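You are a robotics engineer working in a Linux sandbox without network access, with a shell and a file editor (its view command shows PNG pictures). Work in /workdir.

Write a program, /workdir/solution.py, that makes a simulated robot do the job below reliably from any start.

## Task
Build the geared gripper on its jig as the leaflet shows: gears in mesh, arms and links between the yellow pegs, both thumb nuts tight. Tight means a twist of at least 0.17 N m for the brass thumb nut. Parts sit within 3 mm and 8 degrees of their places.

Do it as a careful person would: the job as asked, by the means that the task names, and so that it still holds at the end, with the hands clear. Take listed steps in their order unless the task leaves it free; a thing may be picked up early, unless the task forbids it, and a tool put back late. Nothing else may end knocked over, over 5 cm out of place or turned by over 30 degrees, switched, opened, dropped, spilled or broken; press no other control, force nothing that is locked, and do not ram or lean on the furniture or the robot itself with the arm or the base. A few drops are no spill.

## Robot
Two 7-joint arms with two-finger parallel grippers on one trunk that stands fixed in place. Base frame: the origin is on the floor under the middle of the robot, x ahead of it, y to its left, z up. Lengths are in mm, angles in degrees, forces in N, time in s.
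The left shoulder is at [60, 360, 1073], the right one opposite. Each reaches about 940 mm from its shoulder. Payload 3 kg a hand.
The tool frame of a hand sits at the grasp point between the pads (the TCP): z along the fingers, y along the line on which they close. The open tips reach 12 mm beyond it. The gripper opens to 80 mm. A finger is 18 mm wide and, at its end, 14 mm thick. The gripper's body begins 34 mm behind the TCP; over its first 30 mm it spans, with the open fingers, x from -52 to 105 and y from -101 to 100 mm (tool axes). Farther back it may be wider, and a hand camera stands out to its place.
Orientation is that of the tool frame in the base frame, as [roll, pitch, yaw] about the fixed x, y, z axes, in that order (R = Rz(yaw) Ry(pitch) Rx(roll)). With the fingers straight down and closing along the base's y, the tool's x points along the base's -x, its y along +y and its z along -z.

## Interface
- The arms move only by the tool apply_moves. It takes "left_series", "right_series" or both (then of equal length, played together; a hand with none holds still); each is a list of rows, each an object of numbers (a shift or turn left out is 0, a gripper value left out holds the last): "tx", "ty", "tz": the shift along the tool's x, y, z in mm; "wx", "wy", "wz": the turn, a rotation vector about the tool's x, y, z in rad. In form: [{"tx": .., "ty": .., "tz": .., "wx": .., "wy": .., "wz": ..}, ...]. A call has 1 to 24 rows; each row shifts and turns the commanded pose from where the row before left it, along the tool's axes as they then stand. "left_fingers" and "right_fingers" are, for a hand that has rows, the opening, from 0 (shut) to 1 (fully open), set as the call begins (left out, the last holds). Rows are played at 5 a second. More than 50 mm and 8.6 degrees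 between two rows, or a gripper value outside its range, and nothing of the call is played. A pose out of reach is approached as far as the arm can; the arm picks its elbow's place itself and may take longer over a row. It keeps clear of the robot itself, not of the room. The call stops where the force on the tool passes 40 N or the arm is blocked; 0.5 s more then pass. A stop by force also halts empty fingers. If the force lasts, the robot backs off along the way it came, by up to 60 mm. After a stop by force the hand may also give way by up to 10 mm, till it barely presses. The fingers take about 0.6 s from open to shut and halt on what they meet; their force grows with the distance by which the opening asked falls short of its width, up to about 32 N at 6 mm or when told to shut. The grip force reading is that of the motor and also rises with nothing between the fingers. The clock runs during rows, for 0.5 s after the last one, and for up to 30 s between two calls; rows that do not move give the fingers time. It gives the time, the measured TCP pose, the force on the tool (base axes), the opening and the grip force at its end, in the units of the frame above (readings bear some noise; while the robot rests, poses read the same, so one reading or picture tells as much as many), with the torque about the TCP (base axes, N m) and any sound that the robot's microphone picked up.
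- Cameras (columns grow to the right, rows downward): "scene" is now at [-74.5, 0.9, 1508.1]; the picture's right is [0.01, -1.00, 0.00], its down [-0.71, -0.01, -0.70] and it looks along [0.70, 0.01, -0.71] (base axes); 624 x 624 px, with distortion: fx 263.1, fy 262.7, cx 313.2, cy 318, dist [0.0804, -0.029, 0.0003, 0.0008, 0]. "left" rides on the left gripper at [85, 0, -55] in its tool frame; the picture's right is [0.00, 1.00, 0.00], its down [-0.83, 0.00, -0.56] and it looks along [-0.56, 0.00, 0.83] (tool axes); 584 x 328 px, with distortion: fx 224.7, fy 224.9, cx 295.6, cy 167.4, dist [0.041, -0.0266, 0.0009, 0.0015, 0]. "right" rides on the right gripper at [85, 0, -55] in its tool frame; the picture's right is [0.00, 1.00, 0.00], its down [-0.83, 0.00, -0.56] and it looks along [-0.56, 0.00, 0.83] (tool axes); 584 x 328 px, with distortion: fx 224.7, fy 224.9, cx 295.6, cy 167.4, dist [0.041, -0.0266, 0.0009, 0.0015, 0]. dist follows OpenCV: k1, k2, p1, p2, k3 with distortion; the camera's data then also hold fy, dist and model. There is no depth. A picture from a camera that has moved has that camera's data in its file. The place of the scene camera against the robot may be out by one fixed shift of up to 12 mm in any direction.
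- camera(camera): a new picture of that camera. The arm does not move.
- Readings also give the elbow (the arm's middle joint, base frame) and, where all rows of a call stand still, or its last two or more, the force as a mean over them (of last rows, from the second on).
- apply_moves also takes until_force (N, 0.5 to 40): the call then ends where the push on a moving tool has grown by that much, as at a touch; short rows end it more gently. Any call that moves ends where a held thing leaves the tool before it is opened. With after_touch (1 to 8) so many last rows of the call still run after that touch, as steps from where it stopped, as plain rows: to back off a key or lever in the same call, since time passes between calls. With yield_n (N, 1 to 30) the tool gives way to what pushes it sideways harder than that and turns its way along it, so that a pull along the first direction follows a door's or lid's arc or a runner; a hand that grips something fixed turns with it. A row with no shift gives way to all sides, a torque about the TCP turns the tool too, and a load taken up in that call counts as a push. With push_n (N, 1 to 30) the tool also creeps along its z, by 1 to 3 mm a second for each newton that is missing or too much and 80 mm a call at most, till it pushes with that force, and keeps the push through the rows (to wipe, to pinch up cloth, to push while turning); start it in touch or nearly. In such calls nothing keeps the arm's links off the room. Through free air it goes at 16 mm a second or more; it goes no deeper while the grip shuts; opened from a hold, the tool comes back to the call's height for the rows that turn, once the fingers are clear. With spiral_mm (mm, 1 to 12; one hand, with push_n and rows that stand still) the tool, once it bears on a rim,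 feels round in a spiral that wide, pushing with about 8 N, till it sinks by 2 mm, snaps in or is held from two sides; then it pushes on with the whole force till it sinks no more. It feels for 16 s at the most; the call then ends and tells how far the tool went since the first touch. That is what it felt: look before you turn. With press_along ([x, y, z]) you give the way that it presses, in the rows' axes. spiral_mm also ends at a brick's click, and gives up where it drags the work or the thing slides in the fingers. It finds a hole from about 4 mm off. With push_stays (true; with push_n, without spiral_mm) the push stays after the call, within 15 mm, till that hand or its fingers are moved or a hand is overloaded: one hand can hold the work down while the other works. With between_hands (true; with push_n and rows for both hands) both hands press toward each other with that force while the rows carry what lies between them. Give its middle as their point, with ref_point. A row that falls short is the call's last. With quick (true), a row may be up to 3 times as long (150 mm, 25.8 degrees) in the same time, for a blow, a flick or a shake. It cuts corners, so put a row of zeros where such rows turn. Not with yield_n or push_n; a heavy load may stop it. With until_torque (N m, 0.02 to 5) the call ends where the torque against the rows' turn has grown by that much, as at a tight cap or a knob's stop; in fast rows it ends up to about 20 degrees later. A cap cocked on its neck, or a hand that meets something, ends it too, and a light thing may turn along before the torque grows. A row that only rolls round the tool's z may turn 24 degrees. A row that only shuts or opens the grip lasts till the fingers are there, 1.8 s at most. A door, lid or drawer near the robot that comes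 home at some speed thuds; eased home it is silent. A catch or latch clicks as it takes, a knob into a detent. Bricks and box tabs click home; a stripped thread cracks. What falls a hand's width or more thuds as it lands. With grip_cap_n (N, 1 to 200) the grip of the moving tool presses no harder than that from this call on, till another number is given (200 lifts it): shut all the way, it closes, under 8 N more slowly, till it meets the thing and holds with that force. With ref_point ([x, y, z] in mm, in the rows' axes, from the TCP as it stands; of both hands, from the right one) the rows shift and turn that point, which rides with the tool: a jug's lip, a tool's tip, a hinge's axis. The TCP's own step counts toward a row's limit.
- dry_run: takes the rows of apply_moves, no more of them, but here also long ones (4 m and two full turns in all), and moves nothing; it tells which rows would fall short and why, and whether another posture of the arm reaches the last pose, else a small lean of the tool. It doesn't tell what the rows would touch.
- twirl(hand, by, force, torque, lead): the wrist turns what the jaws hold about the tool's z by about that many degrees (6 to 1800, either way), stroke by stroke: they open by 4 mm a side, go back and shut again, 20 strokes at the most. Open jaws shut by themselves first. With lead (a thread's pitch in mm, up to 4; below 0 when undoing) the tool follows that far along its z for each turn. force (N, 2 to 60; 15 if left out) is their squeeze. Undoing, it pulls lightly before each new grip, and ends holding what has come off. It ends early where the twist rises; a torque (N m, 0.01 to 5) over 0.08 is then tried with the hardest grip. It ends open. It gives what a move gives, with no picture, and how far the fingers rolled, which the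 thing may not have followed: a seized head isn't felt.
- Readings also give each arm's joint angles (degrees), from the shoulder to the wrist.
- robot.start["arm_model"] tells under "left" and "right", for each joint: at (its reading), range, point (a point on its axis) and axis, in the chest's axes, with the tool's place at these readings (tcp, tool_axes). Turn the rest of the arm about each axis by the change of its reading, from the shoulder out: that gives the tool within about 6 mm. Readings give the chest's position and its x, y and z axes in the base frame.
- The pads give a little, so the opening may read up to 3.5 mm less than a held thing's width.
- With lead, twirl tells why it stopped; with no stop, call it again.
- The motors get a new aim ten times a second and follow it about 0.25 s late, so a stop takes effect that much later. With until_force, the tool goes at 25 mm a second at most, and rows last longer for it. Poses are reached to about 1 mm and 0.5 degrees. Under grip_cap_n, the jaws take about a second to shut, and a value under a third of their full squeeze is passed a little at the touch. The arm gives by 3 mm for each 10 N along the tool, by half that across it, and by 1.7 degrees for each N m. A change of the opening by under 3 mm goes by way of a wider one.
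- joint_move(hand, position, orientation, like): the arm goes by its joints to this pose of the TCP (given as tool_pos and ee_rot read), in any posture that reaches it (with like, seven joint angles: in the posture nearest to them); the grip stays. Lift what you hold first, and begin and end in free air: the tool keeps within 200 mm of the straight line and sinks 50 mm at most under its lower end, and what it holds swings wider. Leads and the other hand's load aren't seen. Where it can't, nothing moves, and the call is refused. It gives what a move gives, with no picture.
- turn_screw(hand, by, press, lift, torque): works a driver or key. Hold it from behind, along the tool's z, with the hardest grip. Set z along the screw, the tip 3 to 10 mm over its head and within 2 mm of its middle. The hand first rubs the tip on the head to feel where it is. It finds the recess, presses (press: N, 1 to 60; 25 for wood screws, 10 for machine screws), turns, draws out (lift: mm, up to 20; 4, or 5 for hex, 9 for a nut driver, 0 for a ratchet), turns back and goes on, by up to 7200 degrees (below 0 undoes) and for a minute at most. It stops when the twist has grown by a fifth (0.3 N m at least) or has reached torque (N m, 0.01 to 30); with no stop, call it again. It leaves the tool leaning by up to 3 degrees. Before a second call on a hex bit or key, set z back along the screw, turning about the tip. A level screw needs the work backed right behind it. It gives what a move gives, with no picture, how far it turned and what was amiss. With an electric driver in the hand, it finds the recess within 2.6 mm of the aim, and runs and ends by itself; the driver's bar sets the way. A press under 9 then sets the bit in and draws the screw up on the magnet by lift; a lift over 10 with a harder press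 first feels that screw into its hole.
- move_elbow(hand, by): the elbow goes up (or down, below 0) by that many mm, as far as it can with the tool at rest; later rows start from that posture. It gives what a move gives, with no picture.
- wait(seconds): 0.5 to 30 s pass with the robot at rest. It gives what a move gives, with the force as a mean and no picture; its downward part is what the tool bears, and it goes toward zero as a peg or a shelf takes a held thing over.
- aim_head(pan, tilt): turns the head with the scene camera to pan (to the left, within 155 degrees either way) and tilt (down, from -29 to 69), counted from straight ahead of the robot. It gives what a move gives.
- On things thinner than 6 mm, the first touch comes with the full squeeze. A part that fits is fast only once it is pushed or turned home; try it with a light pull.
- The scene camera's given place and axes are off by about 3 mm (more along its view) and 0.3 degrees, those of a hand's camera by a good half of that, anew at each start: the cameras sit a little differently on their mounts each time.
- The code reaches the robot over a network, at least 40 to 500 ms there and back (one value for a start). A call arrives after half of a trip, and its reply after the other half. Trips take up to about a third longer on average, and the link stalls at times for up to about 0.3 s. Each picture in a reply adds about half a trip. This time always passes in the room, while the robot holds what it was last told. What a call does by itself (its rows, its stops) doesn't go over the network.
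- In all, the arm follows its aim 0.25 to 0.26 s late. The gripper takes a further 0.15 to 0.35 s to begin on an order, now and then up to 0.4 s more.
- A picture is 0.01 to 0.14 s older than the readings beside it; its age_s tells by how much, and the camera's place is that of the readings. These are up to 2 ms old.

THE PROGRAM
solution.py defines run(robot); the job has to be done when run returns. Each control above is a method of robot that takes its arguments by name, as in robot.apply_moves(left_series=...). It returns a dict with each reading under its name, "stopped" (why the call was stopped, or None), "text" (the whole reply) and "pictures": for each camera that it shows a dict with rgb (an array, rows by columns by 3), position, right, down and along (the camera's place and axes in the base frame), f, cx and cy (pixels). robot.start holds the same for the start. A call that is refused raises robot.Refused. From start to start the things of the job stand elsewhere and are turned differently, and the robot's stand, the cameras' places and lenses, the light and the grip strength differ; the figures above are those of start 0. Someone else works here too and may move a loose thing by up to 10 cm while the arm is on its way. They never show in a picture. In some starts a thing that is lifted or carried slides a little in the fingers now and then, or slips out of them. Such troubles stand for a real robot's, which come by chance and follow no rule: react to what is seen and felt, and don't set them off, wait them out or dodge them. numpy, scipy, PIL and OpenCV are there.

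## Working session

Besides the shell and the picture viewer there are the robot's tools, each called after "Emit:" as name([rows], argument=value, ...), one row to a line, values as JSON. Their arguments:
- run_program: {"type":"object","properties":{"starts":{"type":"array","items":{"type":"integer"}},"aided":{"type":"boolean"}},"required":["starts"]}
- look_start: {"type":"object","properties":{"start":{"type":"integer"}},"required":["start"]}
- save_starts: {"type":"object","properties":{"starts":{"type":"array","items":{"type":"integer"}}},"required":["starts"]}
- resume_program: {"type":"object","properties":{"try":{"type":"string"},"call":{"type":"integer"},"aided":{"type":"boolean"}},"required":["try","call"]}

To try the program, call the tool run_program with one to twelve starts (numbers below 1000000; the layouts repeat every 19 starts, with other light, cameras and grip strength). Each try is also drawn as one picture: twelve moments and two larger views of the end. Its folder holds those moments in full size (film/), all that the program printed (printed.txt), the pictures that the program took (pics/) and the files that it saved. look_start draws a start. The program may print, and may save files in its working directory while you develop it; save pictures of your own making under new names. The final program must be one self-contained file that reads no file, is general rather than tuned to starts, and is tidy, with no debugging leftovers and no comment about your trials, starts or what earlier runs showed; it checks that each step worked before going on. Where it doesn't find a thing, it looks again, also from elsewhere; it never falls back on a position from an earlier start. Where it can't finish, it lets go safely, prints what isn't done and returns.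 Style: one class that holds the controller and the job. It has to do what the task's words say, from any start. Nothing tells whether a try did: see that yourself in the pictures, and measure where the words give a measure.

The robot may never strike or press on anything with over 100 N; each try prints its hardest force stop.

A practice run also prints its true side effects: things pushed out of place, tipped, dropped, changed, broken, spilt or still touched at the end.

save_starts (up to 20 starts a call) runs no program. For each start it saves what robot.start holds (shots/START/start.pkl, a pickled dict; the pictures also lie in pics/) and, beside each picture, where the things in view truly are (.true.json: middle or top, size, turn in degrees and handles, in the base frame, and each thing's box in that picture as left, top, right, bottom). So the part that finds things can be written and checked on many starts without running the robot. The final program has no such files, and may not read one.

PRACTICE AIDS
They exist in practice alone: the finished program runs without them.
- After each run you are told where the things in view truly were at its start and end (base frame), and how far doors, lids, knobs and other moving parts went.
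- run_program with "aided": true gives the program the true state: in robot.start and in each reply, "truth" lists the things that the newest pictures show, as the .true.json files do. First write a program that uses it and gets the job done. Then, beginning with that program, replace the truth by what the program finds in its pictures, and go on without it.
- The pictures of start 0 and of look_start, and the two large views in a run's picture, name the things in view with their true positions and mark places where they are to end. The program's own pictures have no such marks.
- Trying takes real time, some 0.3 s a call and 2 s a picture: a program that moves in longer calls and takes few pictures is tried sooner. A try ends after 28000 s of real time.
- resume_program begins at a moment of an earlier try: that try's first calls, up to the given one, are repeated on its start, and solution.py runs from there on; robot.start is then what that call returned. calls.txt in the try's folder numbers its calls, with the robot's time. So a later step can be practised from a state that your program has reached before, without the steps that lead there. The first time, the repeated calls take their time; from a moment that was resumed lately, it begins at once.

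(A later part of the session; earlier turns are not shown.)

```bash
cd /workdir; sed -n 401,810p src/d_job.py
```

```text
        if all(take.cost > DRAG_COST for take in found):
            found += self.drags(part, without)
        return sorted(found, key=lambda take: take.cost)

    def drags(self, part, without=()):
        """The ways to draw a part into the open under a fingertip."""
        found = []
        for take in self.takes(part, presses(part.kind), without)[:24]:
            if len(found) < 4:
                take.cost, take.drag = take.cost + DRAG_COST, self.way_out(take, without)
                found += [take] * (take.drag is not None)
        return found

    def way_out(self, take, without):
        """The shift that best gets a part away from its neighbours and from high things, or None."""
        part, relief = take.part, self.relief([take.part, *without])
        from_high, from_any = (elbow_room(self.chart, relief, height) for height in (45, 3))
        edge, hand = rim(part), moved(raised(take.stance.pose, -self.perch(part)), hand_points(OPEN, OPEN, 0.5))

        def freedom(step):
            return min(from_high(moved(step, [middle(part)]))[0], 110) + min(from_any(moved(step, edge)).min(), 32)

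        best, most = None, freedom(frame()) + 15
        for direction in range(0, 360, 15):
            for distance in range(5, 111, 5):
                step = frame(*polar(distance, direction))
                if clearance(relief, moved(step, np.vstack([hand, edge + (0, 0, 2)]))) < 0:
                    break
                if freedom(step) - distance / 20 > most and from_high(moved(step, edge)).all():
                    best, most = step, freedom(step) - distance / 20
        return best

    def plan(self, name):
        """The part to take next and how; one that can't go straight to its seat is first laid elsewhere."""
        kind = SEATS[name].kind
        self.seek(kind)
        parts = self.stock(kind)
        mounts = holds(self.relief(), kind, self.seat(name), GRASPS[kind], MOST_DROP)
        if not mounts:
            raise RuntimeError(f"no hand has room to mount the {name}")
        direct = [(take.cost + mount.stance.cost, take) for part in parts
                  for take, mount in product(self.takes(part, GRASPS[kind]), mounts)
                  if take.hand == mount.hand and take.grasp is mount.grasp and take.stance.cost < ROOM[-1][2]]
        if direct:
            return min(direct, key=lambda option: option[0])[1]
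        takes = sorted((take for part in parts for take in self.fetches(part)), key=lambda take: take.cost)
        for take in takes[:8]:
            take.onward = mounts[:8]
            if take.drag is not None or self.free_spot(take.part, take.hand, take.grasp, take.onward):
                return take
        for part, other in product(parts, self.loose):
            if not takes and 0 < norm(middle(other) - middle(part)) < 150 and self.fetches(part, [other]):
                takes = self.fetches(other)
        if not takes:
            self.loose = [part for part in self.loose if part.kind != kind]
            raise RuntimeError(f"no hand has room to take the {kind}")
        takes[0].onward = []
        return takes[0]

    def free_spot(self, part, hand, grasp, onward=(), margin=12):
        """A stance that lays a part on the bare table, such that one of the onward holds can take it."""
        relief, best = self.relief([part]), None
        room, home = elbow_room(self.chart, relief, 1), thing(part.kind, frame())
        spots = self.chart.ground[::6, ::6].reshape(-1, 2)
        handy = moved(self.jig.pose, (15, 0, 0))[:2]
        for spot in sorted(spots[room(spots) > margin + 8], key=lambda spot: norm(spot - handy))[:120]:
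            for yaw in sorted(range(0, SYMMETRY.get(part.kind, 360), 30), key=lambda yaw: abs(wrap(yaw))):
                pose = frame(*spot, self.chart.table, yaw) @ frame(*-middle(home)[:2])
                if room(moved(pose, rim(home))).min() < margin:
                    continue
                down = best_stance(relief, hand, part.kind, pose, grasp, 0.5)
                ups = [(best_stance(relief, hold.hand, part.kind, pose, hold.grasp), hold) for hold in onward if down]
                costs = [up.cost + hold.cost - onward[0].cost for up, hold in ups if up] if onward else [0]
                if down and costs and (best is None or down.cost + min(costs) < best.cost):
                    best = Record(cost=down.cost + min(costs), pose=down.pose, opening=down.opening)
                    if best.cost < 1:
                        return best
        return best

    # ------------------------------------------------------------ handling parts

    def pick(self, name):
        """Takes the next part for this seat, or draws it into the open, after a last look from right above it."""
        for looks in range(9):
            take = self.plan(name)
            hover = raised(take.stance.pose, HOVER)
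            self.use(take.hand)
            if take.part.fresh and near(self.pose(), hover, 25, 25):
                self.go(hover, opening=take.stance.opening, rest=2)
                break
            if take.part.fresh and looks > 3:
                self.travel(hover, opening=take.stance.opening)
                break
            self.travel(hover, opening=OPEN)
            self.check(take.part)
        else:
            raise RuntimeError(f"the {take.part.kind} does not stay in sight")
        take.part.fresh = False
        if take.drag is None:
            self.grip(take)
        else:
            self.drag(take)
            self.check(take.part)
        return take

    def drag(self, take):
        target = take.stance.pose
        self.misses.append(target)
        if not self.settle(raised(target, 4), 4):
            raise RuntimeError(f"the fingers met something beside the {take.part.kind}")
        if not self.lower(self.aim @ inv(take.grasp.skew), 0.4, 2.5):
            self.go(between(self.aim, raised(target, 4), 0.2))
        if self.lower(raised(self.aim, -7 - self.perch(take.part)), 0.5, 3):
            raise RuntimeError(f"the finger does not come to rest on the {take.part.kind}")
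        self.follow(way(self.hand, self.aim, take.drag @ self.aim, 2.5), push_n=4)
        self.go(raised(self.aim, HOVER), rest=2)
        take.part.pose = take.drag @ take.part.pose

    def grip(self, take):
        part = take.part
        self.misses.append(take.stance.pose)
        if not self.settle(take.stance.pose, 4):
            raise RuntimeError(f"the fingers met something beside the {part.kind}")
        self.play([{}], opening=0)
        width = self.read("gripper_width")
        if not -(take.grasp.width / 2 if self.lost else 3.5) < width - take.grasp.width < 1.5:
            self.release(take.stance.opening)
            raise RuntimeError(f"the fingers shut to {width} mm on the {part.kind}")
        self.misses.pop()
        self.loose = [other for other in self.loose if other is not part]
        self.held = Record(kind=part.kind, width=width, grasp=take.grasp)
        self.measure_hold(take.stance.pose)

    def measure_hold(self, target):
        """Notes how the part lies in the fingers while it still rests where it was."""
        view, held, others = self.look(), self.held, self.assembly() + self.loose
        shove = inv(target) @ view.hand
        pose = target @ frame(y=shove[1, 3], yaw=heading(shove)) @ inv(held.grasp.pose)
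        freedom = 3, 1, 0, 0 if held.kind in SYMMETRY else 1, 0, 0
        fitted, quality = fit([view], [thing(held.kind, pose)], others, freedom)
        pose = fitted if quality > SURE[held.kind] and near(fitted, pose, 3, 3) else pose
        held.offset = held.first = inv(view.hand) @ pose
        held.play = SINK if held.kind == "pinion" else SLIDE
        held.reference = inv(view.hand) @ fit([view], [thing(held.kind, pose)], others, held.play, view.hand @ PADS)[0]

    def check_hold(self, view):
        """Follows the part if it has slid in the fingers."""
        held, others = self.held, self.assembly() + self.loose
        expected = view.hand @ held.offset @ inv(held.first) @ held.reference
        pads = view.hand @ PADS
        guesses = [pads @ frame(pitch=pitch) @ inv(pads) @ expected for pitch in (0, -12, 12, -24, 24)]
        fits = [fit([view], [thing(held.kind, guess)], others, held.play, pads, (6, 3, 2))
                for guess in guesses[:1 if held.play is SINK else None]]
        pose, quality = fits[0] if fits[0][1] > SURE[held.kind] else max(fits, key=lambda result: result[1])
        slid = inv(view.hand) @ pose @ inv(held.reference) @ held.first
        if quality > 0.7 * SURE[held.kind] and not near(slid, held.offset, 1.3, 2.5):
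            held.offset = slid

    def put_down(self, onward=(), doubt=False):
        """Lays the held part on a free spot of the table; if there is doubt how it lies there, it counts as lost."""
        held = self.held
        for _ in range(3):
            grasp = grasp_at(inv(held.offset), held.grasp.width)
            tilted = laying(held.kind, grasp)
            options = (grasp, onward), (grasp, ()), (tilted, (), 52), (tilted, ())
            spot = next(filter(None, (self.free_spot(held, self.hand, *option) for option in options)), None)
            if not spot:
                raise RuntimeError(f"there is no free spot for the {held.kind}")
            if near(self.pose(), raised(spot.pose, HOVER), 10, 10):
                break
            self.travel(raised(spot.pose, HOVER))
            self.scan()
        self.travel(raised(spot.pose, HOVER))
        if self.lower(raised(spot.pose, 8), 5, 5):
            self.lower(raised(spot.pose, 0.3), 1, 3)
        pose = self.pose() @ held.offset
        self.release(spot.opening)
        if doubt or lean(pose) > 12:
            self.lost.append(thing(held.kind, pose))
        else:
            self.loose.append(self.lying(held.kind, pose))
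        self.go(raised(self.aim, HOVER))

    def approach(self, name, like):
        """The stance that holds the part on its seat, or as little above it as the fingers allow."""
        grasp = grasp_at(inv(self.held.offset), self.held.grasp.width)
        if self.held.kind == "nut":
            start = self.strokes(name)[0]
            place = frame(*self.seat(name)[:3, 3], heading(start.pose) - heading(grasp.pose))
            return Record(pose=raised(place, THREAD) @ grasp.pose, opening=start.opening, lift=THREAD)
        found = best_stance(self.relief(), self.hand, self.held.kind, self.seat(name), grasp, MOST_DROP + 1.5, like)
        if not found:
            raise RuntimeError(f"there is no room to mount the {name} as it is held")
        return found

    def bring_over(self, name):
        """Holds the part just over its pins, by a close look at the jig and at the part."""
        for looks in range(5):
            target = self.approach(name, self.pose() if looks else None)
            entry = raised(target.pose, SEATS[name].entry + 2 - target.lift)
            hover = raised(entry, 14)
            if looks and near(self.pose(), hover, 8, 6):
                break
            self.travel(hover)
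            view = self.look()
            self.locate_jig(view)
            self.check_hold(view)
        else:
            raise RuntimeError(f"the place of the {name} does not hold still")
        self.go(hover)
        if not self.settle(entry, 2):
            raise RuntimeError(f"the {name} met something over its place")
        return target

    def insert(self, name):
        """Slips the held part over its pins, shifting it a little whenever it comes to rest on something."""
        target, offset = self.bring_over(name), self.held.offset
        centre, deepest, probes = target.pose @ offset, self.aim[2, 3] - 2, list(PROBES)
        while probes:
            shift, direction, share = probes.pop(0)
            aim = centre @ frame(*polar(shift, direction), yaw=share * SEATS[name].wiggle) @ inv(offset)
            if self.state["stopped"]:
                self.lower(raised(aim, self.aim[2, 3] - aim[2, 3] + 2), 2, 8)
            slack = 3.2 if len(probes) < 5 and self.held.kind != "nut" else max(1.8, 3.2 - target.lift)
            if self.lower(aim, 0.5, 3.5) or self.pose()[2, 3] < aim[2, 3] + slack:
                return target
            if self.pose()[2, 3] < deepest - 1.2:
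                deepest, probes = self.pose()[2, 3], PROBES[1:]
                centre[:2, 3] = (self.pose() @ offset)[:2, 3]
        raise RuntimeError(f"the {name} does not go down")

    def mount(self, name):
        target = self.insert(name)
        if SEATS[name].kind == "nut":
            self.held, self.mounted[name], self.turns[name] = None, SEATS[name].pose, 0.0
            self.lower(raised(self.aim, -1.5), 1, 10)
        else:
            pose = inv(self.jig.pose) @ self.pose() @ self.held.offset
            self.release(target.opening)
            self.mounted[name] = frame(*pose[:2, 3], SEATS[name].pose[2, 3], heading(pose))

    def verify(self, name):
        """Sees that the part is on its seat, if need be from elsewhere."""
        self.go(raised(self.aim, 35))
        self.play([{}, {}], opening=OPEN)
        for turn in (None, 0, 50, -50):
            if turn is not None:
                self.travel(self.station(turn, 90, 10))
            if name in self.inspect():
                return
        self.give_up(name)

    def inspect(self):
        """The mounted parts that show on their seats. Notes how they lie, and gives up one whose seat is bare."""
        view, seated = self.look(), {}
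        self.locate_jig(view)
        for name in [name for name in self.mounted if SEATS[name].kind != "nut"]:
            item, others = thing(SEATS[name].kind, self.jig.pose @ self.mounted[name]), self.assembly(name)
            shown, coloured = in_sight(view, item, others)
            if shown > 0.65 and coloured < 0.25:
                self.give_up(name)
            pose, quality = fit([view], [item], others)
            off = inv(self.seat(name)) @ pose
            turned = abs(wrap(heading(off), SYMMETRY.get(item.kind, 360))) > (7.5 if item.kind in SYMMETRY else 3)
            if quality > SURE[item.kind] and shown > 0.5 and norm(off[:2, 3]) < 2.2 and not turned:
                seated[name] = self.mounted[name] if name == "cover" else inv(self.jig.pose) @ pose
        self.mounted.update(seated)
        return seated

    def give_up(self, name):
        self.done.discard(name)
        self.lost.append(thing(SEATS[name].kind, self.jig.pose @ self.mounted.pop(name)))
        raise RuntimeError(f"the {name} is not on its seat")

    # ------------------------------------------------------------ nuts

    def strokes(self, name):
        """The stances of the longest clockwise turn that the hand has room for on a nut, 10 degrees apart."""
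        relief, grasp = make_relief(self.chart, self.assembly(name) + self.loose), GRASPS["nut"][0]
        place = self.seat(name)
        first = bearing(self.hand, place) - 45 * SIDES[self.hand] + 140
        options = [stance(relief, self.hand, frame(*place[:3, 3], first - turn) @ grasp.pose, grasp, MOST_DROP,
                          ROOM[2:3]) for turn in range(0, 281, 10)]
        longest = max((list(run) for free, run in groupby(options, bool) if free), key=len, default=[])
        if len(longest) < 7:
            raise RuntimeError(f"there is no room to turn the {name}")
        return longest

    def turn(self, name, hub, angle, **options):
        """Turns the nut clockwise about the upright axis through hub, following its thread."""
        start, steps = self.aim, np.linspace(0, angle, int(np.ceil(angle / 6)) + 1)
        poses = [frame(*hub, -PITCH * step / 360, -step) @ frame(*-hub) @ start for step in steps]
        ended = self.follow(poses, **options)
        self.turns[name] += (swing(self.hand, start) - swing(self.hand, self.pose())) / 360
        return ended

    def screw_down(self, name):
        """Spins the nut down stroke by stroke, then tightens it in small steps while reading the twist."""
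        gripped, snug, twists = self.read("gripper_width") < GRASPS["nut"][0].width + 1, False, []
        for _ in range(16):
            if not gripped:
                self.regrip(name)
            strokes, hub = self.strokes(name), self.aim[:2, 3]
            end = swing(self.hand, strokes[-1].pose)
            snug = snug or not self.turn(name, hub, swing(self.hand, self.aim) - end - 20, until_torque=0.1)
            while snug and swing(self.hand, self.aim) > end + 4 and not is_tight(twists):
                self.turn(name, hub, 3.5)
                twists.append(self.read("wrist_torque")[2])
                if len(twists) >= 10 and max(twists[-10:]) < 0.09:
                    snug, twists = False, []
            self.release(strokes[0].opening)
            gripped = False
            if is_tight(twists):
                if self.turns[name] > THREAD / PITCH - 1.2:
                    print(f"{name}: tight with {max(twists):.2f} N m after {self.turns[name]:.1f} turns")
                    return
                snug, twists = False, []
        raise RuntimeError(f"the {name} does not get tight")

    def regrip(self, name):
        """Swings the open hand back round the nut and grips it again, trimmed so as not to shove the jig."""
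        start = self.strokes(name)[0]
        if norm((start.pose - self.aim)[:3, 3]) > 15:
            self.travel(raised(start.pose, 40), opening=start.opening)
        else:
            back = swing(self.hand, start.pose) - swing(self.hand, self.aim)
            self.follow([self.aim @ frame(yaw=turn) for turn in np.linspace(0, back, int(back / 23) + 2)], rest=1)
        before = self.seat(name)
        self.locate_jig(self.look(), without=name)
        creep, trim = (self.seat(name) - before)[:3, 3], self.trim[self.hand]
        trim[:] = np.clip(trim - 0.5 * creep * (norm(creep) < 3), -1.2, 1.2)
        strokes = self.strokes(name)
        target = raised(frame(*trim) @ strokes[0].pose, max(option.lift for option in strokes) - strokes[0].lift + 0.8)
        if not all([self.lower(target, 2, 8), self.lower(target, 2, 8)]):
            raise RuntimeError(f"the fingers met something beside the {name}")
        self.play([{}], opening=0)
        if self.read("gripper_width") < GRASPS["nut"][0].width - 4:
            self.give_up(name)

    # ------------------------------------------------------------ the whole job

    def get_ready(self, hand):
        self.use(hand)
        if not self.chart:
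            self.find_jig()
            self.feel_height()
        else:
            self.travel(self.station(0, 150, 30))
        self.calibrate()
        self.survey()

    def missing(self):
        return [name for name in SEATS if name not in self.done]

    def place_next(self):
        name = self.missing()[0]
        for _ in range(6):
            if name not in self.mounted:
                take = self.pick(name)
                if take.onward is None:
                    self.mount(name)
                elif self.held:
                    self.put_down(take.onward)
        if name not in self.mounted:
            raise RuntimeError(f"no grip on the {name} suits its seat")
        (self.screw_down if SEATS[name].kind == "nut" else self.verify)(name)
        self.done.add(name)

    def let_go(self):
        """Gets the hand empty and up in free air."""
        if not self.held:
            self.release(self.read("gripper_width") + 6)
        self.go(raised(self.aim, max(0, self.chart.table + 85 - self.aim[2, 3]) if self.chart else 60))
        if self.held:
            self.put_down()

    def recover(self):
        self.let_go()
        if self.chart:
            self.go(raised(self.aim, 30), opening=OPEN, rest=2)
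            (self.retrieve if self.lost else self.scan)()

    def persist(self, step, *arguments, tries=6):
        """Does a step, anew after each setback; tells whether it worked."""
        for attempt in range(tries):
            try:
                if attempt:
                    self.recover()
                step(*arguments)
                return True
            except (RuntimeError, ValueError, self.robot.Refused) as setback:
                self.setbacks += 1
                print(setback)
        return False

    def build(self):
        self.use("left")
        if all(self.persist(self.get_ready, hand, tries=3) for hand in SIDES):
            for _ in range(2 * len(SEATS)):
                if not self.missing() or not self.persist(self.place_next):
                    break
        self.persist(self.let_go, tries=2)
        self.persist(self.park, tries=2)
        print("not done: " + ", ".join(self.missing()) if self.missing() else "the gripper is built")


def run(robot):
    Builder(robot).build()
```

```bash
cd /workdir; cat dev/hq.py; cat dev/z_debug.py; cat dev/mk.sh; cat runs/030_start49/printed.txt | head -30; grep -n -i "jaw" runs/030_start49/log.txt | head -60
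```

```text
import re,glob,collections,numpy as np
M=collections.defaultdict(list); C=collections.defaultdict(list)
for f in sorted(glob.glob('/workdir/runs/02[4-9]*/log.txt')+glob.glob('/workdir/runs/03*/log.txt')):
    if '/028' in f or '/027' in f: continue
    m=[];c=[];resc=False
    for l in open(f):
        if '] grip ' in l: resc=True
        r=re.search(r'#(\d+)\]    fit measure_hold (.*?) q ([\d.]+)',l)
        if r: m.append(float(r[3]))
        r=re.search(r'#(\d+)\]    fit check_hold (.*?) q ([\d.]+)',l)
        if r: c.append(float(r[3])); k=r[2]
        r=re.search(r'#(\d+)\] held (.*?) [\d.]+ \[',l)
        if r:
            if not resc: M[r[2]].append((m[0],f.split('/')[-2],r[1]))
            m=[];resc=False
        r=re.search(r'#(\d+)\] hold (\w+)',l)
        if r: C[k].append((max(c),f.split('/')[-2],r[1],r[2])); c=[]
for n,D in (('measure',M),('check',C)):
    for k,v in D.items():
        v.sort(); print(n,k,len(v),'med',v[len(v)//2][0],[' '.join(map(str,x)).replace('_start','.') for x in v[:4]],'slid',sum(x[-1]=='SLID' for x in v))


# ======== development tracing ========
import traceback, time as _time, pickle as _pk
np.set_printoptions(precision=2, suppress=True, linewidth=200)
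def _vec(p):
    return np.r_[p[:3, 3], Rotation.from_matrix(p[:3, :3]).as_euler('xyz', degrees=True)[::-1]].round(2).tolist()
_B = [None]; _N = [0]; _FITLOG = [False]
def _log(*a): print(f"[{_B[0].state['time_s']:6.1f} #{_N[0]}]", *a)
def _wrap(name, before=None, after=None, fitlog=False):
    old = getattr(Builder, name)
    def new(self, *a, **k):
        _B[0] = self
        if before: before(self, *a, **k)
        keep = _FITLOG[0]; _FITLOG[0] = name if fitlog else False
        try: r = old(self, *a, **k)
        finally: _FITLOG[0] = keep
        if after: after(self, r, *a, **k)
        return r
    setattr(Builder, name, new)
_fit = fit
def fit(views, things, *a, **k):
    r = _fit(views, things, *a, **k)
    if _FITLOG[0]: _log('   fit', _FITLOG[0], things[0].kind, 'q %.2f' % r[1], _vec(inv(things[0].pose) @ r[0]))
    return r
def _truth(self, kind):
    n = {'link': 'straight link', 'pinion': 'drive pinion', 'cover': 'cover plate', 'nut': 'brass thumb nut', 'jig': 'gripper jig'}.get(kind, kind)
    return [(t['centre'], t['yaw'], t['tilt']) for t in getattr(self, 'truth', []) if t['name'] == n]
class _Spy:
    def __init__(s, r): s.r = r; s.start = r.start; s.Refused = r.Refused
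    def __getattr__(s, n):
        def call(**k):
            _N[0] += 1; o = getattr(s.r, n)(**k)
            if n == 'camera':
                if 'truth' in o: _B[0].truth = o['truth']
                b = _B[0]
                _SHOTS.append(dict(n=_N[0], hand=b.hand, pic={k: v for k, v in o['pictures'][b.hand].items() if k != 'rgb'}, truth=o.get('truth'), cor=b.correction[b.hand], width=float(b.read('gripper_width')),
                                   jig=None if b.jig is None else b.jig.pose.copy(), mounted=dict(b.mounted), loose=[(p.kind, p.pose) for p in b.loose], held=(b.held.kind, getattr(b.held, 'offset', None)) if b.held else None))
            else:
                h = _B[0].hand
                extra = [l for l in o['text'].split('\n') if l.strip() and not l.startswith(('stops so far', 'left_', 'right_', 'chest', 'head', 'time', 'truth')) and 'allow a turn' not in l]
                if o['stopped'] or extra: _log('   reply', 'TOUCH' if 'as much as was asked' in str(o['stopped']) else 'TORQUE' if 'torque grew' in str(o['stopped']) else o['stopped'], [e[:160] for e in extra if e[:30] not in str(o['stopped']) and str(o['stopped'])[:30] not in e], o[h + '_tool_pos'], 'F', o[h + '_force'], 'T', o[h + '_wrist_torque'])
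            return o
        return call
_SHOTS = []
_wrap('__init__')
_wrap('look')
_wrap('feel_height', after=lambda s, r: _log('jig', _vec(s.jig.pose)))
_wrap('calibrate', after=lambda s, r: _log('cal', s.hand, _vec(s.correction[s.hand]), 'jig', _vec(s.jig.pose)))
_wrap('scan', after=lambda s, r, anew=None: _log('scan', s.hand, ' '.join(f"{p.kind}{'*' * int(p.fresh)}({middle(p)[0]:.0f},{middle(p)[1]:.0f},{heading(p.pose):.0f})" for p in s.loose)))
_wrap('plan', after=lambda s, r, name: _log('plan', name, r.part.kind, r.hand, 'grasp', _vec(r.grasp.pose), 'at', _vec(r.stance.pose), 'cost %.1f' % r.cost, 'open', r.stance.opening, 'direct' if r.onward is None else 'VIA TABLE' if r.drag is None else 'DRAG'))
_wrap('measure_hold', after=lambda s, r, *a: _log('held', s.held.kind, s.held.width, _vec(s.held.offset), 'ref', _vec(s.held.reference)), fitlog=True)
_wrap('check_hold', after=lambda s, r, *a: _log('hold', 'SLID' if s.held.offset is not s.held.first else 'same', _vec(s.held.offset), _truth(s, s.held.kind)), fitlog=True)
_wrap('locate_jig', fitlog=True)
_wrap('bring_over', after=lambda s, r, name: _log('over', name, 'err', ((s.pose() @ s.held.offset)[:2, 3] - s.seat(name)[:2, 3]), 'lift %.1f' % r.lift, 'open', r.opening))
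_wrap('release', before=lambda s, o: _log('release', _vec(s.pose()), 'F', s.read('force'), 'w', s.read('gripper_width')))
_wrap('verify', after=lambda s, r, name: _log('verified', name, _vec(inv(SEATS[name].pose) @ s.mounted[name])))
_wrap('inspect', fitlog=True, after=lambda s, r: _log('inspected', list(r)))
_wrap('drag', before=lambda s, t: _log('drag', t.part.kind, _vec(t.drag)))
_wrap('turn', after=lambda s, r, *a, **k: _log('turn %.2f' % s.turns[a[0]], 'z %.1f' % s.pose()[2, 3], 'F', s.read('force'), 'T', s.read('wrist_torque')))
_wrap('travel', after=lambda s, r, *a, **k: _log('   joints', s.hand, _vec(s.pose())[:4], s.read('joint angles').tolist(), 'elbow', s.read('elbow').round().tolist()))
_wrap('park', after=lambda s, r: _log('   parked', s.hand, s.read('joint angles').tolist(), s.read('tool_pos').tolist()))
_wrap('hunt', before=lambda s, k, p: _log('HUNT', k, p.round().tolist()), after=lambda s, r, k, p: _log('HUNTED', k, r and _vec(r.pose), r and middle(r).round(), sorted(_truth(s, k), key=lambda t: norm(np.array(t[0][:2]) - p[:2]))[:1]))
_wrap('grip', before=lambda s, t: _log('grip', t.hand, t.part.kind, 'grasp', _vec(t.grasp.pose), 'at', _vec(t.stance.pose), 'open', t.stance.opening) if s.lost else None)
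_wrap('put_down', before=lambda s, *a, **k: _log('put down'))
_wrap('recover', before=lambda s, *a: _log('RECOVER'))
_run = run
def run(robot):
    t0 = _time.process_time()
    try: _run(_Spy(robot))
    except Exception: traceback.print_exc(file=__import__('sys').stdout)
    b = _B[0]; _log('cpu', _time.process_time() - t0)
    _pk.dump(dict(shots=_SHOTS, chart=b.chart and vars(b.chart)), open('dbg.pkl', 'wb'))
_print = print; _LOGF = open('log.txt', 'w')
def print(*a, **k):
    _print(*a, file=_LOGF, flush=True)
    if not str(a[0]).startswith('['): _print(*a)
#!/bin/bash
cd /workdir; cat src/[a-y]_*.py > solution.py
[ "$1" = final ] || cat dev/z_debug.py >> solution.py
python -c "import ast;ast.parse(open('solution.py').read())" && wc -l solution.py
the left jaw does not go down
the right jaw slipped out of the fingers
front nut: tight with 0.24 N m after 6.2 turns
rear nut: tight with 0.24 N m after 6.2 turns
the gripper is built
14:[  32.0 #22] scan left gear arm(646,224,21) gear arm(648,134,4) left jaw(749,-150,30) link(643,-122,-49) pinion(581,-50,7) cover(761,105,-2) nut(736,284,3) nut(772,183,-0)
16:[  42.0 #24] scan left gear arm(646,224,21) gear arm(648,134,4) left jaw(749,-150,30) link(643,-122,-49) pinion(581,-50,7) cover(761,105,-2) nut(737,284,3) nut(772,182,-0)
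18:[  44.6 #26] scan left gear arm(646,224,21) gear arm(648,134,4) left jaw(749,-150,30) link(643,-122,-49) pinion(581,-50,7) cover(761,105,-2) nut(737,284,4) nut(772,183,-0)
20:[  47.0 #28] scan left gear arm(647,224,21) gear arm(648,134,4) left jaw(749,-150,30) link(643,-122,-49) pinion(581,-50,7) cover(761,105,-2) nut(737,285,4) nut(772,183,-0)
22:[  52.4 #32] scan left gear arm(647,224,21) gear arm(648,134,4) left jaw(749,-150,30) link(643,-122,-49) pinion(581,-50,7) cover(761,105,-2) nut(737,285,4) nut(772,183,-0)
34:[  81.1 #50] scan right gear arm(647,224,21) gear arm(649,134,4) left jaw(749,-151,30) pinion(582,-50,7) cover(761,105,-2) nut(737,285,4) nut(772,183,-0) right jaw(747,-257,74) link(649,-229,169) link(643,-122,-49)
36:[  86.3 #52] scan right gear arm(647,224,21) gear arm(649,134,4) left jaw(750,-151,29) pinion(582,-50,7) cover(762,105,-2) nut(737,285,4) nut(772,183,-0) right jaw(747,-257,74) link(649,-229,169) link(643,-122,-49)
38:[  91.0 #56] scan right gear arm(647,224,21) gear arm(649,134,4) left jaw(750,-151,29) pinion(582,-50,7) cover(762,105,-2) nut(737,285,4) nut(772,183,-0) right jaw(748,-257,74) link(649,-229,169) link(643,-122,-49)
40:[  95.3 #60] scan right gear arm(647,224,21) gear arm(649,134,4) left jaw(749,-151,30) pinion(582,-51,7) cover(762,105,-2) nut(737,285,4) nut(772,183,-0) right jaw(747,-258,74) link(649,-229,170) link(644,-123,-49)
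42:[ 100.7 #64] scan right gear arm(647,224,21) gear arm(649,134,4) left jaw(749,-151,30) pinion(582,-51,7) cover(762,105,-2) nut(737,285,4) nut(772,183,-0) right jaw(747,-258,74) link(649,-229,170) link(644,-123,-49)
48:[ 111.4 #70] scan left gear arm(648,134,4) left jaw(749,-151,30) pinion(582,-51,7) cover(761,105,-2) nut(737,285,4) nut(772,183,-0) right jaw(747,-258,74) link(649,-229,170) link(644,-123,-49) gear arm*(647,224,21)
74:[ 162.4 #102] scan left left jaw(749,-151,30) pinion(582,-51,7) cover(761,105,-2) nut(736,285,3) nut(772,183,-0) right jaw(747,-258,74) link(649,-229,170) link(644,-123,-49) gear arm*(648,134,4)
105:[ 227.5 #143] scan left left jaw(749,-151,30) cover(761,105,-2) nut(736,285,3) nut(772,183,-0) right jaw(747,-258,74) link(648,-228,169) link(643,-122,-49) pinion*(581,-51,7)
125:[ 262.4 #167] scan left left jaw(749,-151,30) cover(761,105,-2) nut(736,285,3) nut(772,183,-0) right jaw(746,-257,74) link(648,-228,169) link*(643,-123,-49)
155:[ 320.1 #199] scan right left jaw(749,-151,30) cover(761,105,-2) nut(736,285,3) nut(772,183,-0) right jaw(746,-257,74) link*(649,-229,170)
162:[ 337.5 #209] scan right left jaw(749,-151,30) cover(761,105,-2) nut(738,285,5) nut(774,183,-3) right jaw(746,-257,74)
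168:[ 349.0 #216] scan right left jaw(749,-151,30) cover(762,105,-2) nut(738,285,0) nut(774,183,-3) right jaw(746,-257,74) link*(678,94,-0)
192:[ 379.9 #237] plan left jaw left jaw right grasp [16.88, -5.5, 14.5, -18.05, 0.0, 0.0] at [727.54, -154.45, 753.95, 11.75, 0.0, 0.0] cost 1.0 open 27.2 direct
194:[ 384.0 #240] scan right cover(762,105,-2) nut(738,285,0) nut(774,183,-3) right jaw(747,-257,74) left jaw*(750,-151,29)
195:[ 384.0 #240] plan left jaw left jaw right grasp [16.88, -5.5, 14.5, -18.05, 0.0, 0.0] at [727.69, -154.39, 753.95, 11.44, 0.0, 0.0] cost 0.0 open 27.2 direct
196:[ 396.1 #247]    fit measure_hold left jaw q 0.10 [0.82, -0.98, 0.0, -0.42, 0.0, 0.0]
197:[ 396.1 #247]    fit measure_hold left jaw q 0.07 [-0.28, 0.09, 0.42, 0.04, 2.95, 0.96]
198:[ 396.1 #247] held left jaw 13.7 [-17.72, -0.05, -13.84, 18.05, 0.23, -0.16] ref [-18.01, -0.05, -13.42, 18.08, 3.18, 0.81]
201:[ 401.6 #251]    fit check_hold left jaw q 0.07 [0.06, -0.02, 0.13, -0.0, -0.68, -0.22]
202:[ 401.6 #251]    fit check_hold left jaw q 0.10 [0.23, -0.07, -2.17, 0.02, -3.26, -1.06]
203:[ 401.6 #251]    fit check_hold left jaw q 0.06 [-0.25, 0.08, 0.95, 0.0, 0.15, 0.05]
204:[ 401.6 #251]    fit check_hold left jaw q 0.08 [-1.05, 0.34, -0.09, 0.08, 4.66, 1.52]
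205:[ 401.6 #251]    fit check_hold left jaw q 0.11 [-0.11, 0.03, 0.03, 0.01, -2.43, -0.79]
207:[ 407.5 #256] over left jaw err [ 1.27 -0.48] lift 0.0 open 27.2
225:the left jaw does not go down
229:[ 468.3 #293] scan right cover(762,105,-2) nut(738,285,0) nut(774,183,-3) right jaw(747,-256,74)
233:[ 481.6 #300] scan right cover(762,105,-2) nut(738,285,0) nut(774,183,-3) right jaw(747,-256,74) left jaw*(634,-91,-7)
234:[ 481.6 #300] plan left jaw left jaw right grasp [8.56, -2.79, 14.5, -18.05, 0.0, 0.0] at [606.34, -77.33, 753.95, -25.35, 0.0, 0.0] cost 6.0 open 21.2 direct
236:[ 486.7 #303] scan right cover(762,105,-2) nut(738,285,0) nut(774,183,-3) right jaw(747,-256,74) left jaw*(634,-91,-7)
237:[ 486.7 #303] plan left jaw left jaw right grasp [8.56, -2.79, 14.5, -18.05, 0.0, 0.0] at [606.07, -77.27, 753.95, -25.26, 0.0, 0.0] cost 5.0 open 21.2 direct
238:[ 498.8 #310]    fit measure_hold left jaw q 0.78 [-0.38, 0.02, 0.0, 0.7, 0.0, 0.0]
239:[ 498.8 #310]    fit measure_hold left jaw q 0.77 [0.04, -0.01, -0.08, -0.0, -0.28, -0.09]
240:[ 498.8 #310] held left jaw 13.7 [-10.26, -0.12, -15.24, 18.75, 0.17, -0.02] ref [-10.22, -0.12, -15.32, 18.75, -0.11, -0.12]
243:[ 503.1 #313]    fit check_hold left jaw q 0.64 [-0.0, 0.0, 0.02, 0.0, 0.02, 0.01]
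244:[ 503.1 #313]    fit check_hold left jaw q 0.32 [-0.39, 0.13, 2.28, 0.1, 5.43, 1.85]
245:[ 503.1 #313]    fit check_hold left jaw q 0.25 [0.73, -0.24, -2.92, 0.0, -1.54, -0.52]
246:[ 503.1 #313]    fit check_hold left jaw q 0.14 [-0.04, 0.01, 0.24, 0.0, 0.71, 0.24]
247:[ 503.1 #313]    fit check_hold left jaw q 0.12 [0.25, -0.08, -1.01, 0.07, 4.52, 1.54]
249:[ 509.0 #318] over left jaw err [-1.39 -0.53] lift 0.0 open 27.2
257:[ 519.5 #324]    fit inspect left jaw q 0.76 [0.03, 0.11, 0.0, -0.43, 0.0, 0.0]
258:[ 519.5 #324] inspected ['left gear arm', 'right gear arm', 'left link', 'left jaw']
259:[ 519.5 #324] verified left jaw [0.05, -0.75, 0.0, 0.96, 0.0, 0.0]
260:[ 519.5 #324] plan right jaw right jaw right grasp [72.0, 27.7, 22.0, -90.0, 0.0, 0.0] at [742.16, -219.54, 761.45, -15.52, 0.0, 0.0] cost 1.0 open 33.8 VIA TABLE
262:[ 523.1 #326] scan right cover(762,105,-2) nut(738,285,0) nut(774,183,-3) right jaw*(747,-257,74)
263:[ 523.1 #326] plan right jaw right jaw right grasp [72.0, 27.7, 22.0, -90.0, 0.0, 0.0] at [742.48, -220.4, 761.45, -15.57, 0.0, 0.0] cost 0.0 open 33.8 VIA TABLE
264:[ 534.7 #333]    fit measure_hold right jaw q 0.75 [0.1, 0.06, 0.0, 0.45, 0.0, 0.0]
265:[ 534.7 #333]    fit measure_hold right jaw q 0.75 [-0.0, -0.03, 0.0, -0.0, 0.0, -0.12]
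266:[ 534.7 #333] held right jaw 21.7 [27.75, -71.9, -21.88, 90.45, 0.0, -0.23] ref [27.77, -71.9, -21.88, 90.45, 0.0, -0.36]
268:the right jaw slipped out of the fingers
271:[ 540.7 #337] HUNT right jaw [748.0, -258.0, 798.0]
275:[ 553.2 #346] HUNTED right jaw [748.12, -299.72, 739.54, 67.73, -0.83, -2.86] [ 750. -260.  743.] []
283:[ 565.4 #349]    fit inspect left jaw q 0.67 [-0.07, -0.16, 0.0, 0.14, 0.0, 0.0]
284:[ 565.4 #349] inspected ['left gear arm', 'right gear arm', 'pinion', 'left link', 'right link', 'left jaw']
285:[ 565.4 #349] plan right jaw right jaw right grasp [30.43, 9.92, 14.5, -161.95, 0.0, 0.0] at [750.47, -267.8, 753.95, -94.22, 0.0, 0.0] cost 1.0 open 27.2 VIA TABLE
287:[ 571.7 #352] scan right cover(762,105,-2) nut(738,285,0) nut(774,183,-3) right jaw*(750,-260,68)
```

```bash
cd /workdir/dev; cat load.py; python hq.py; cat base.py | head -30
```

```text
import pickle,glob,sys,time
src=''.join(open(f).read() for f in sorted(glob.glob('/workdir/src/[a-y]_*.py')))
open('/workdir/dev/main.py','w').write(src)
from main import *
import main
def campose(pic,cal=np.zeros(6)):
    T=np.eye(4); T[:3,:3]=Rotation.from_matrix(np.array([pic['right'],pic['down'],pic['along']]).T).as_matrix(); T[:3,3]=pic['position']; return T@frame(*cal)
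MOUNT=np.eye(4); MOUNT[:3,:3]=Rotation.from_matrix(np.array([[0,1,0],[.827,0,.5622],[.5622,0,-.827]]).T).as_matrix(); MOUNT[:3,3]=(-85,0,55)
def mkview(s,cal=np.zeros(6)):
    w=s['read'][s['hand']+'_gripper_width']; H=campose(s['pic'])@inv(MOUNT)
    return make_view(s['pic'],campose(s['pic'],cal),[Record(shape=fingers(w),pose=H)])
def shots(run): return {s['tag']:s for s in pickle.load(open(f'/workdir/runs/{run}/shots.pkl','rb'))}
def tpose(t):
    n=t['name']; x,y,z=t['centre']; a=t.get('yaw',0)
    if n=='gear arm': return thing('gear arm',frame(x,y,740,a)@frame(-14.3))
    if n=='straight link': return thing('link',frame(x,y,740,a)@frame(-22.3))
    if n=='cover plate': return thing('cover',frame(x,y,740,a+90)@frame(.85))
    if n=='brass thumb nut': return thing('nut',frame(x,y,740,a))
    if n=='drive pinion': return thing('pinion',frame(x,y,740,a))
    if n=='left jaw': return thing('left jaw',frame(x,y,740,a+90)@frame(-37.6,13.3))
    if n=='right jaw': return thing('right jaw',frame(x,y,740,a+90)@frame(-37.6,-13.3))
    if n=='gripper jig': return thing('jig',frame(x,y,757.8,a+90)@frame(-35))
def draw(view,things,sc=4,pad=14,others=(),size=None):
    P,E,N,n=trace(view,things,others,2)
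    allp=np.vstack([moved(t.pose,at_height(s.outline,z)) for t in things for s in t.shape for z in (s.low,s.high)]); u=project(view,allp)
    x0,y0=np.clip(u.min(0)-pad,0,(570,315)).astype(int); x1,y1=np.clip(u.max(0)+pad,10,600).astype(int)
    im=cv2.resize(np.clip(view.rgb[y0:y1,x0:x1]*1.3,0,255).astype(np.uint8),None,fx=sc,fy=sc,interpolation=cv2.INTER_CUBIC)
    f=lambda p:np.round(((p-[x0,y0]+.5)*sc-.5)).astype(np.int32)
    for t in list(things)+view.occluders:
        for s in t.shape:
            for r in [s.slices[0][a:b,:2] for a,b in zip(s.ends,s.ends[1:])]: cv2.polylines(im,[f(project(view,moved(t.pose,at_height(r,s.high))))],True,(0,255,255),1)
            cv2.polylines(im,[f(project(view,moved(t.pose,at_height(s.outline,s.low))))],True,(0,90,255),1)
    for e in f(E): cv2.circle(im,tuple(map(int,e)),1,(255,0,0),-1)
    return im[::-1,::-1]
def sheet(fn,ims,W=1560):
    rows=[[]];w=0
    for i in ims:
        i=i[:,:W]
        if w+i.shape[1]>W: rows.append([]); w=0
        rows[-1].append(i); w+=i.shape[1]
    out=[]
    for r in rows:
        h=max(i.shape[0] for i in r); r=np.hstack([np.pad(i,((0,h-i.shape[0]),(0,0),(0,0))) for i in r]); out.append(np.pad(r,((0,0),(0,W-r.shape[1]),(0,0))))
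    cv2.imwrite(fn,np.vstack(out)[...,::-1])
np.set_printoptions(precision=2,suppress=True,linewidth=170)

def dbg(run):
    run=sorted(glob.glob(f'/workdir/runs/{run}*'))[0] if '/' not in run else run
    D=pickle.load(open(run+'/dbg.pkl','rb')); out={}
    F=sorted([f for f in glob.glob(run+'/pics/*.png') if not f.split('/')[-1].startswith('000')],key=lambda f:int(f.split('/')[-1].split('_')[0]))
    for s,f in zip(D['shots'],F):
        s['file']=f; out[s['n']]=s
    return out
def dview(s):
    p=dict(s['pic']); p['rgb']=cv2.imread(s['file'])[...,::-1]; c=camera_pose(p); H=c@inv(CAMERA)
    v=make_view(p,c@s['cor'],[Record(shape=fingers(s['width']),pose=H)]); v.hand=H
    v.jig=thing('jig',s['jig']) if s['jig'] is not None else None
    v.mounted={n:thing(SEATS[n].kind,s['jig']@q) for n,q in s['mounted'].items()}; v.loose=[thing(*l) for l in s['loose']]
    v.held=thing(s['held'][0],H@s['held'][1]) if s['held'] and s['held'][1] is not None else None
    return v
def full(v,sc=1.3): return cv2.resize(np.clip(v.rgb*1.2,0,255).astype(np.uint8)[::-1,::-1],None,fx=sc,fy=sc,interpolation=cv2.INTER_CUBIC)

def builder(run,n=None):
    run=sorted(glob.glob(f'/workdir/runs/{run}*'))[0]
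    D=pickle.load(open(run+'/dbg.pkl','rb')); s=[x for x in D['shots'] if n is None or x['n']<=n][-1]
    b=Builder.__new__(Builder); b.chart=Record(**D['chart']); b.hand=s['hand']; b.jig=thing('jig',s['jig']); b.mounted=dict(s['mounted'])
    b.loose=[thing(*l) for l in s['loose']]; b.held=None; b.done=set(); b.misses=[]; b.lost=[]; b.aim=camera_pose(s['pic'])@inv(CAMERA); b.pose=lambda:b.aim
    return b
def relief_img(b,sc=1):
    r=b.relief(); h=r.heights-b.chart.table
    im=cv2.applyColorMap((np.clip(h,0,200)**.5*18).astype(np.uint8),cv2.COLORMAP_TURBO)[...,::-1].copy()
    im=im.transpose(1,0,2)[::-1,::-1]
    return np.ascontiguousarray(im[60:560,150:1130])

def rechart(b,run,upto=10**6):
    b.chart=make_chart(thing('jig',frame(*(b.chart.ground[0,0]+(340,640)),b.chart.table+JIG_HEIGHT)))
    for n,s in dbg(run).items():
        if 10<n<=upto and (n>22 and s['hand']=='left' or n>46):
            v=dview(s)
            if v.held is None: carve(b.chart,v,[v.jig,*v.mounted.values(),*v.loose])
measure gear arm 88 med 0.86 ['0.75 029.31 75', '0.76 026.20 72', '0.76 026.28 71', '0.76 030.41 108'] slid 0
measure pinion 48 med 0.76 ['0.28 030.47 134', '0.31 026.28 125', '0.38 030.48 125', '0.41 029.33 124'] slid 0
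measure link 94 med 0.77 ['0.59 030.43 227', '0.63 025.1 161', '0.63 026.28 211', '0.64 029.31 213'] slid 0
measure left jaw 60 med 0.82 ['0.1 030.49 247', '0.16 030.47 267', '0.24 025.11 307', '0.25 025.11 346'] slid 0
measure right jaw 82 med 0.81 ['0.09 024.18 262', '0.15 030.43 297', '0.2 026.24 265', '0.48 026.20 285'] slid 0
measure cover 54 med 0.89 ['0.5 024.1 442', '0.79 030.38 252', '0.8 025.1 934', '0.8 025.18 761'] slid 0
measure nut 76 med 0.88 ['0.22 029.33 401', '0.32 026.19 518', '0.34 026.19 411', '0.46 029.35 465'] slid 0
check gear arm 81 med 0.74 ['0.24 025.21 74 same', '0.58 024.21 103 SLID', '0.62 030.43 74 same', '0.64 025.1 75 same'] slid 5
check pinion 47 med 0.6 ['0.24 024.14 124 same', '0.28 030.46 125 same', '0.36 025.1 130 same', '0.36 026.20 162 same'] slid 1
check link 80 med 0.66 ['0.3 026.19 164 same', '0.31 026.28 214 same', '0.38 029.31 216 same', '0.44 029.31 190 same'] slid 10
check left jaw 41 med 0.65 ['0.11 030.49 251 same', '0.29 024.21 215 same', '0.47 026.25 246 SLID', '0.53 026.25 248 SLID'] slid 3
check right jaw 38 med 0.67 ['0.13 029.30 242 same', '0.21 030.42 315 same', '0.54 030.38 227 same', '0.54 030.41 308 same'] slid 1
check cover 35 med 0.74 ['0.67 026.20 335 same', '0.67 030.48 271 same', '0.7 025.1 979 same', '0.7 026.25 319 same'] slid 1
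check nut 60 med 0.81 ['0.31 026.19 414 same', '0.59 029.33 421 same', '0.63 029.34 419 same', '0.65 029.33 306 same'] slid 2
import numpy as np, pickle, time
from scipy.spatial.transform import Rotation as Rot
def Rz(a): return Rot.from_euler('z',a,degrees=True).as_matrix()
def Ry(a): return Rot.from_euler('y',a,degrees=True).as_matrix()
def Rx(a): return Rot.from_euler('x',a,degrees=True).as_matrix()
DOWN=np.diag([-1.,1,-1])
class B:
    def __init__(s,robot):
        s.r=robot; s.last=robot.start; s.cmd={}; s.shots=[]
        for h in ('left','right'): s.cmd[h]=s.pose(h)
    def pose(s,h):
        return np.array(s.last[h+'_tool_pos'],float),Rot.from_euler('xyz',s.last[h+'_ee_rot'],degrees=True).as_matrix()
    def rows(s,h,p,R,step=45,ang=8,n=None):
        p0,R0=s.cmd[h]; p=np.array(p,float)
        w=Rot.from_matrix(R0.T@R).as_rotvec()
        n=n or int(max(1,np.ceil(np.linalg.norm(p-p0)/step),np.ceil(np.degrees(np.linalg.norm(w))/ang)))
        out=[]
        for i in range(n):
            Ri=R0@Rot.from_rotvec(w*i/n).as_matrix()
            t=Ri.T@(p-p0)/n
            out.append(dict(zip(['tx','ty','tz','wx','wy','wz'],map(float,[*t,*(w/n)]))))
        return out
    def go(s,h,p,R=None,g=None,step=45,ang=8,n=None,hold=0,**kw):
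        if R is None: R=s.cmd[h][1]
        rows=s.rows(h,p,R,step,ang,n)+[{}]*hold
        if g is not None: kw[h+'_fingers']=g
        for i in range(0,len(rows),24):
            s.last=s.r.apply_moves(**{h+'_series':rows[i:i+24]},**kw)
        s.cmd[h]=(np.array(p,float),R)
        q,Q=s.pose(h)
```

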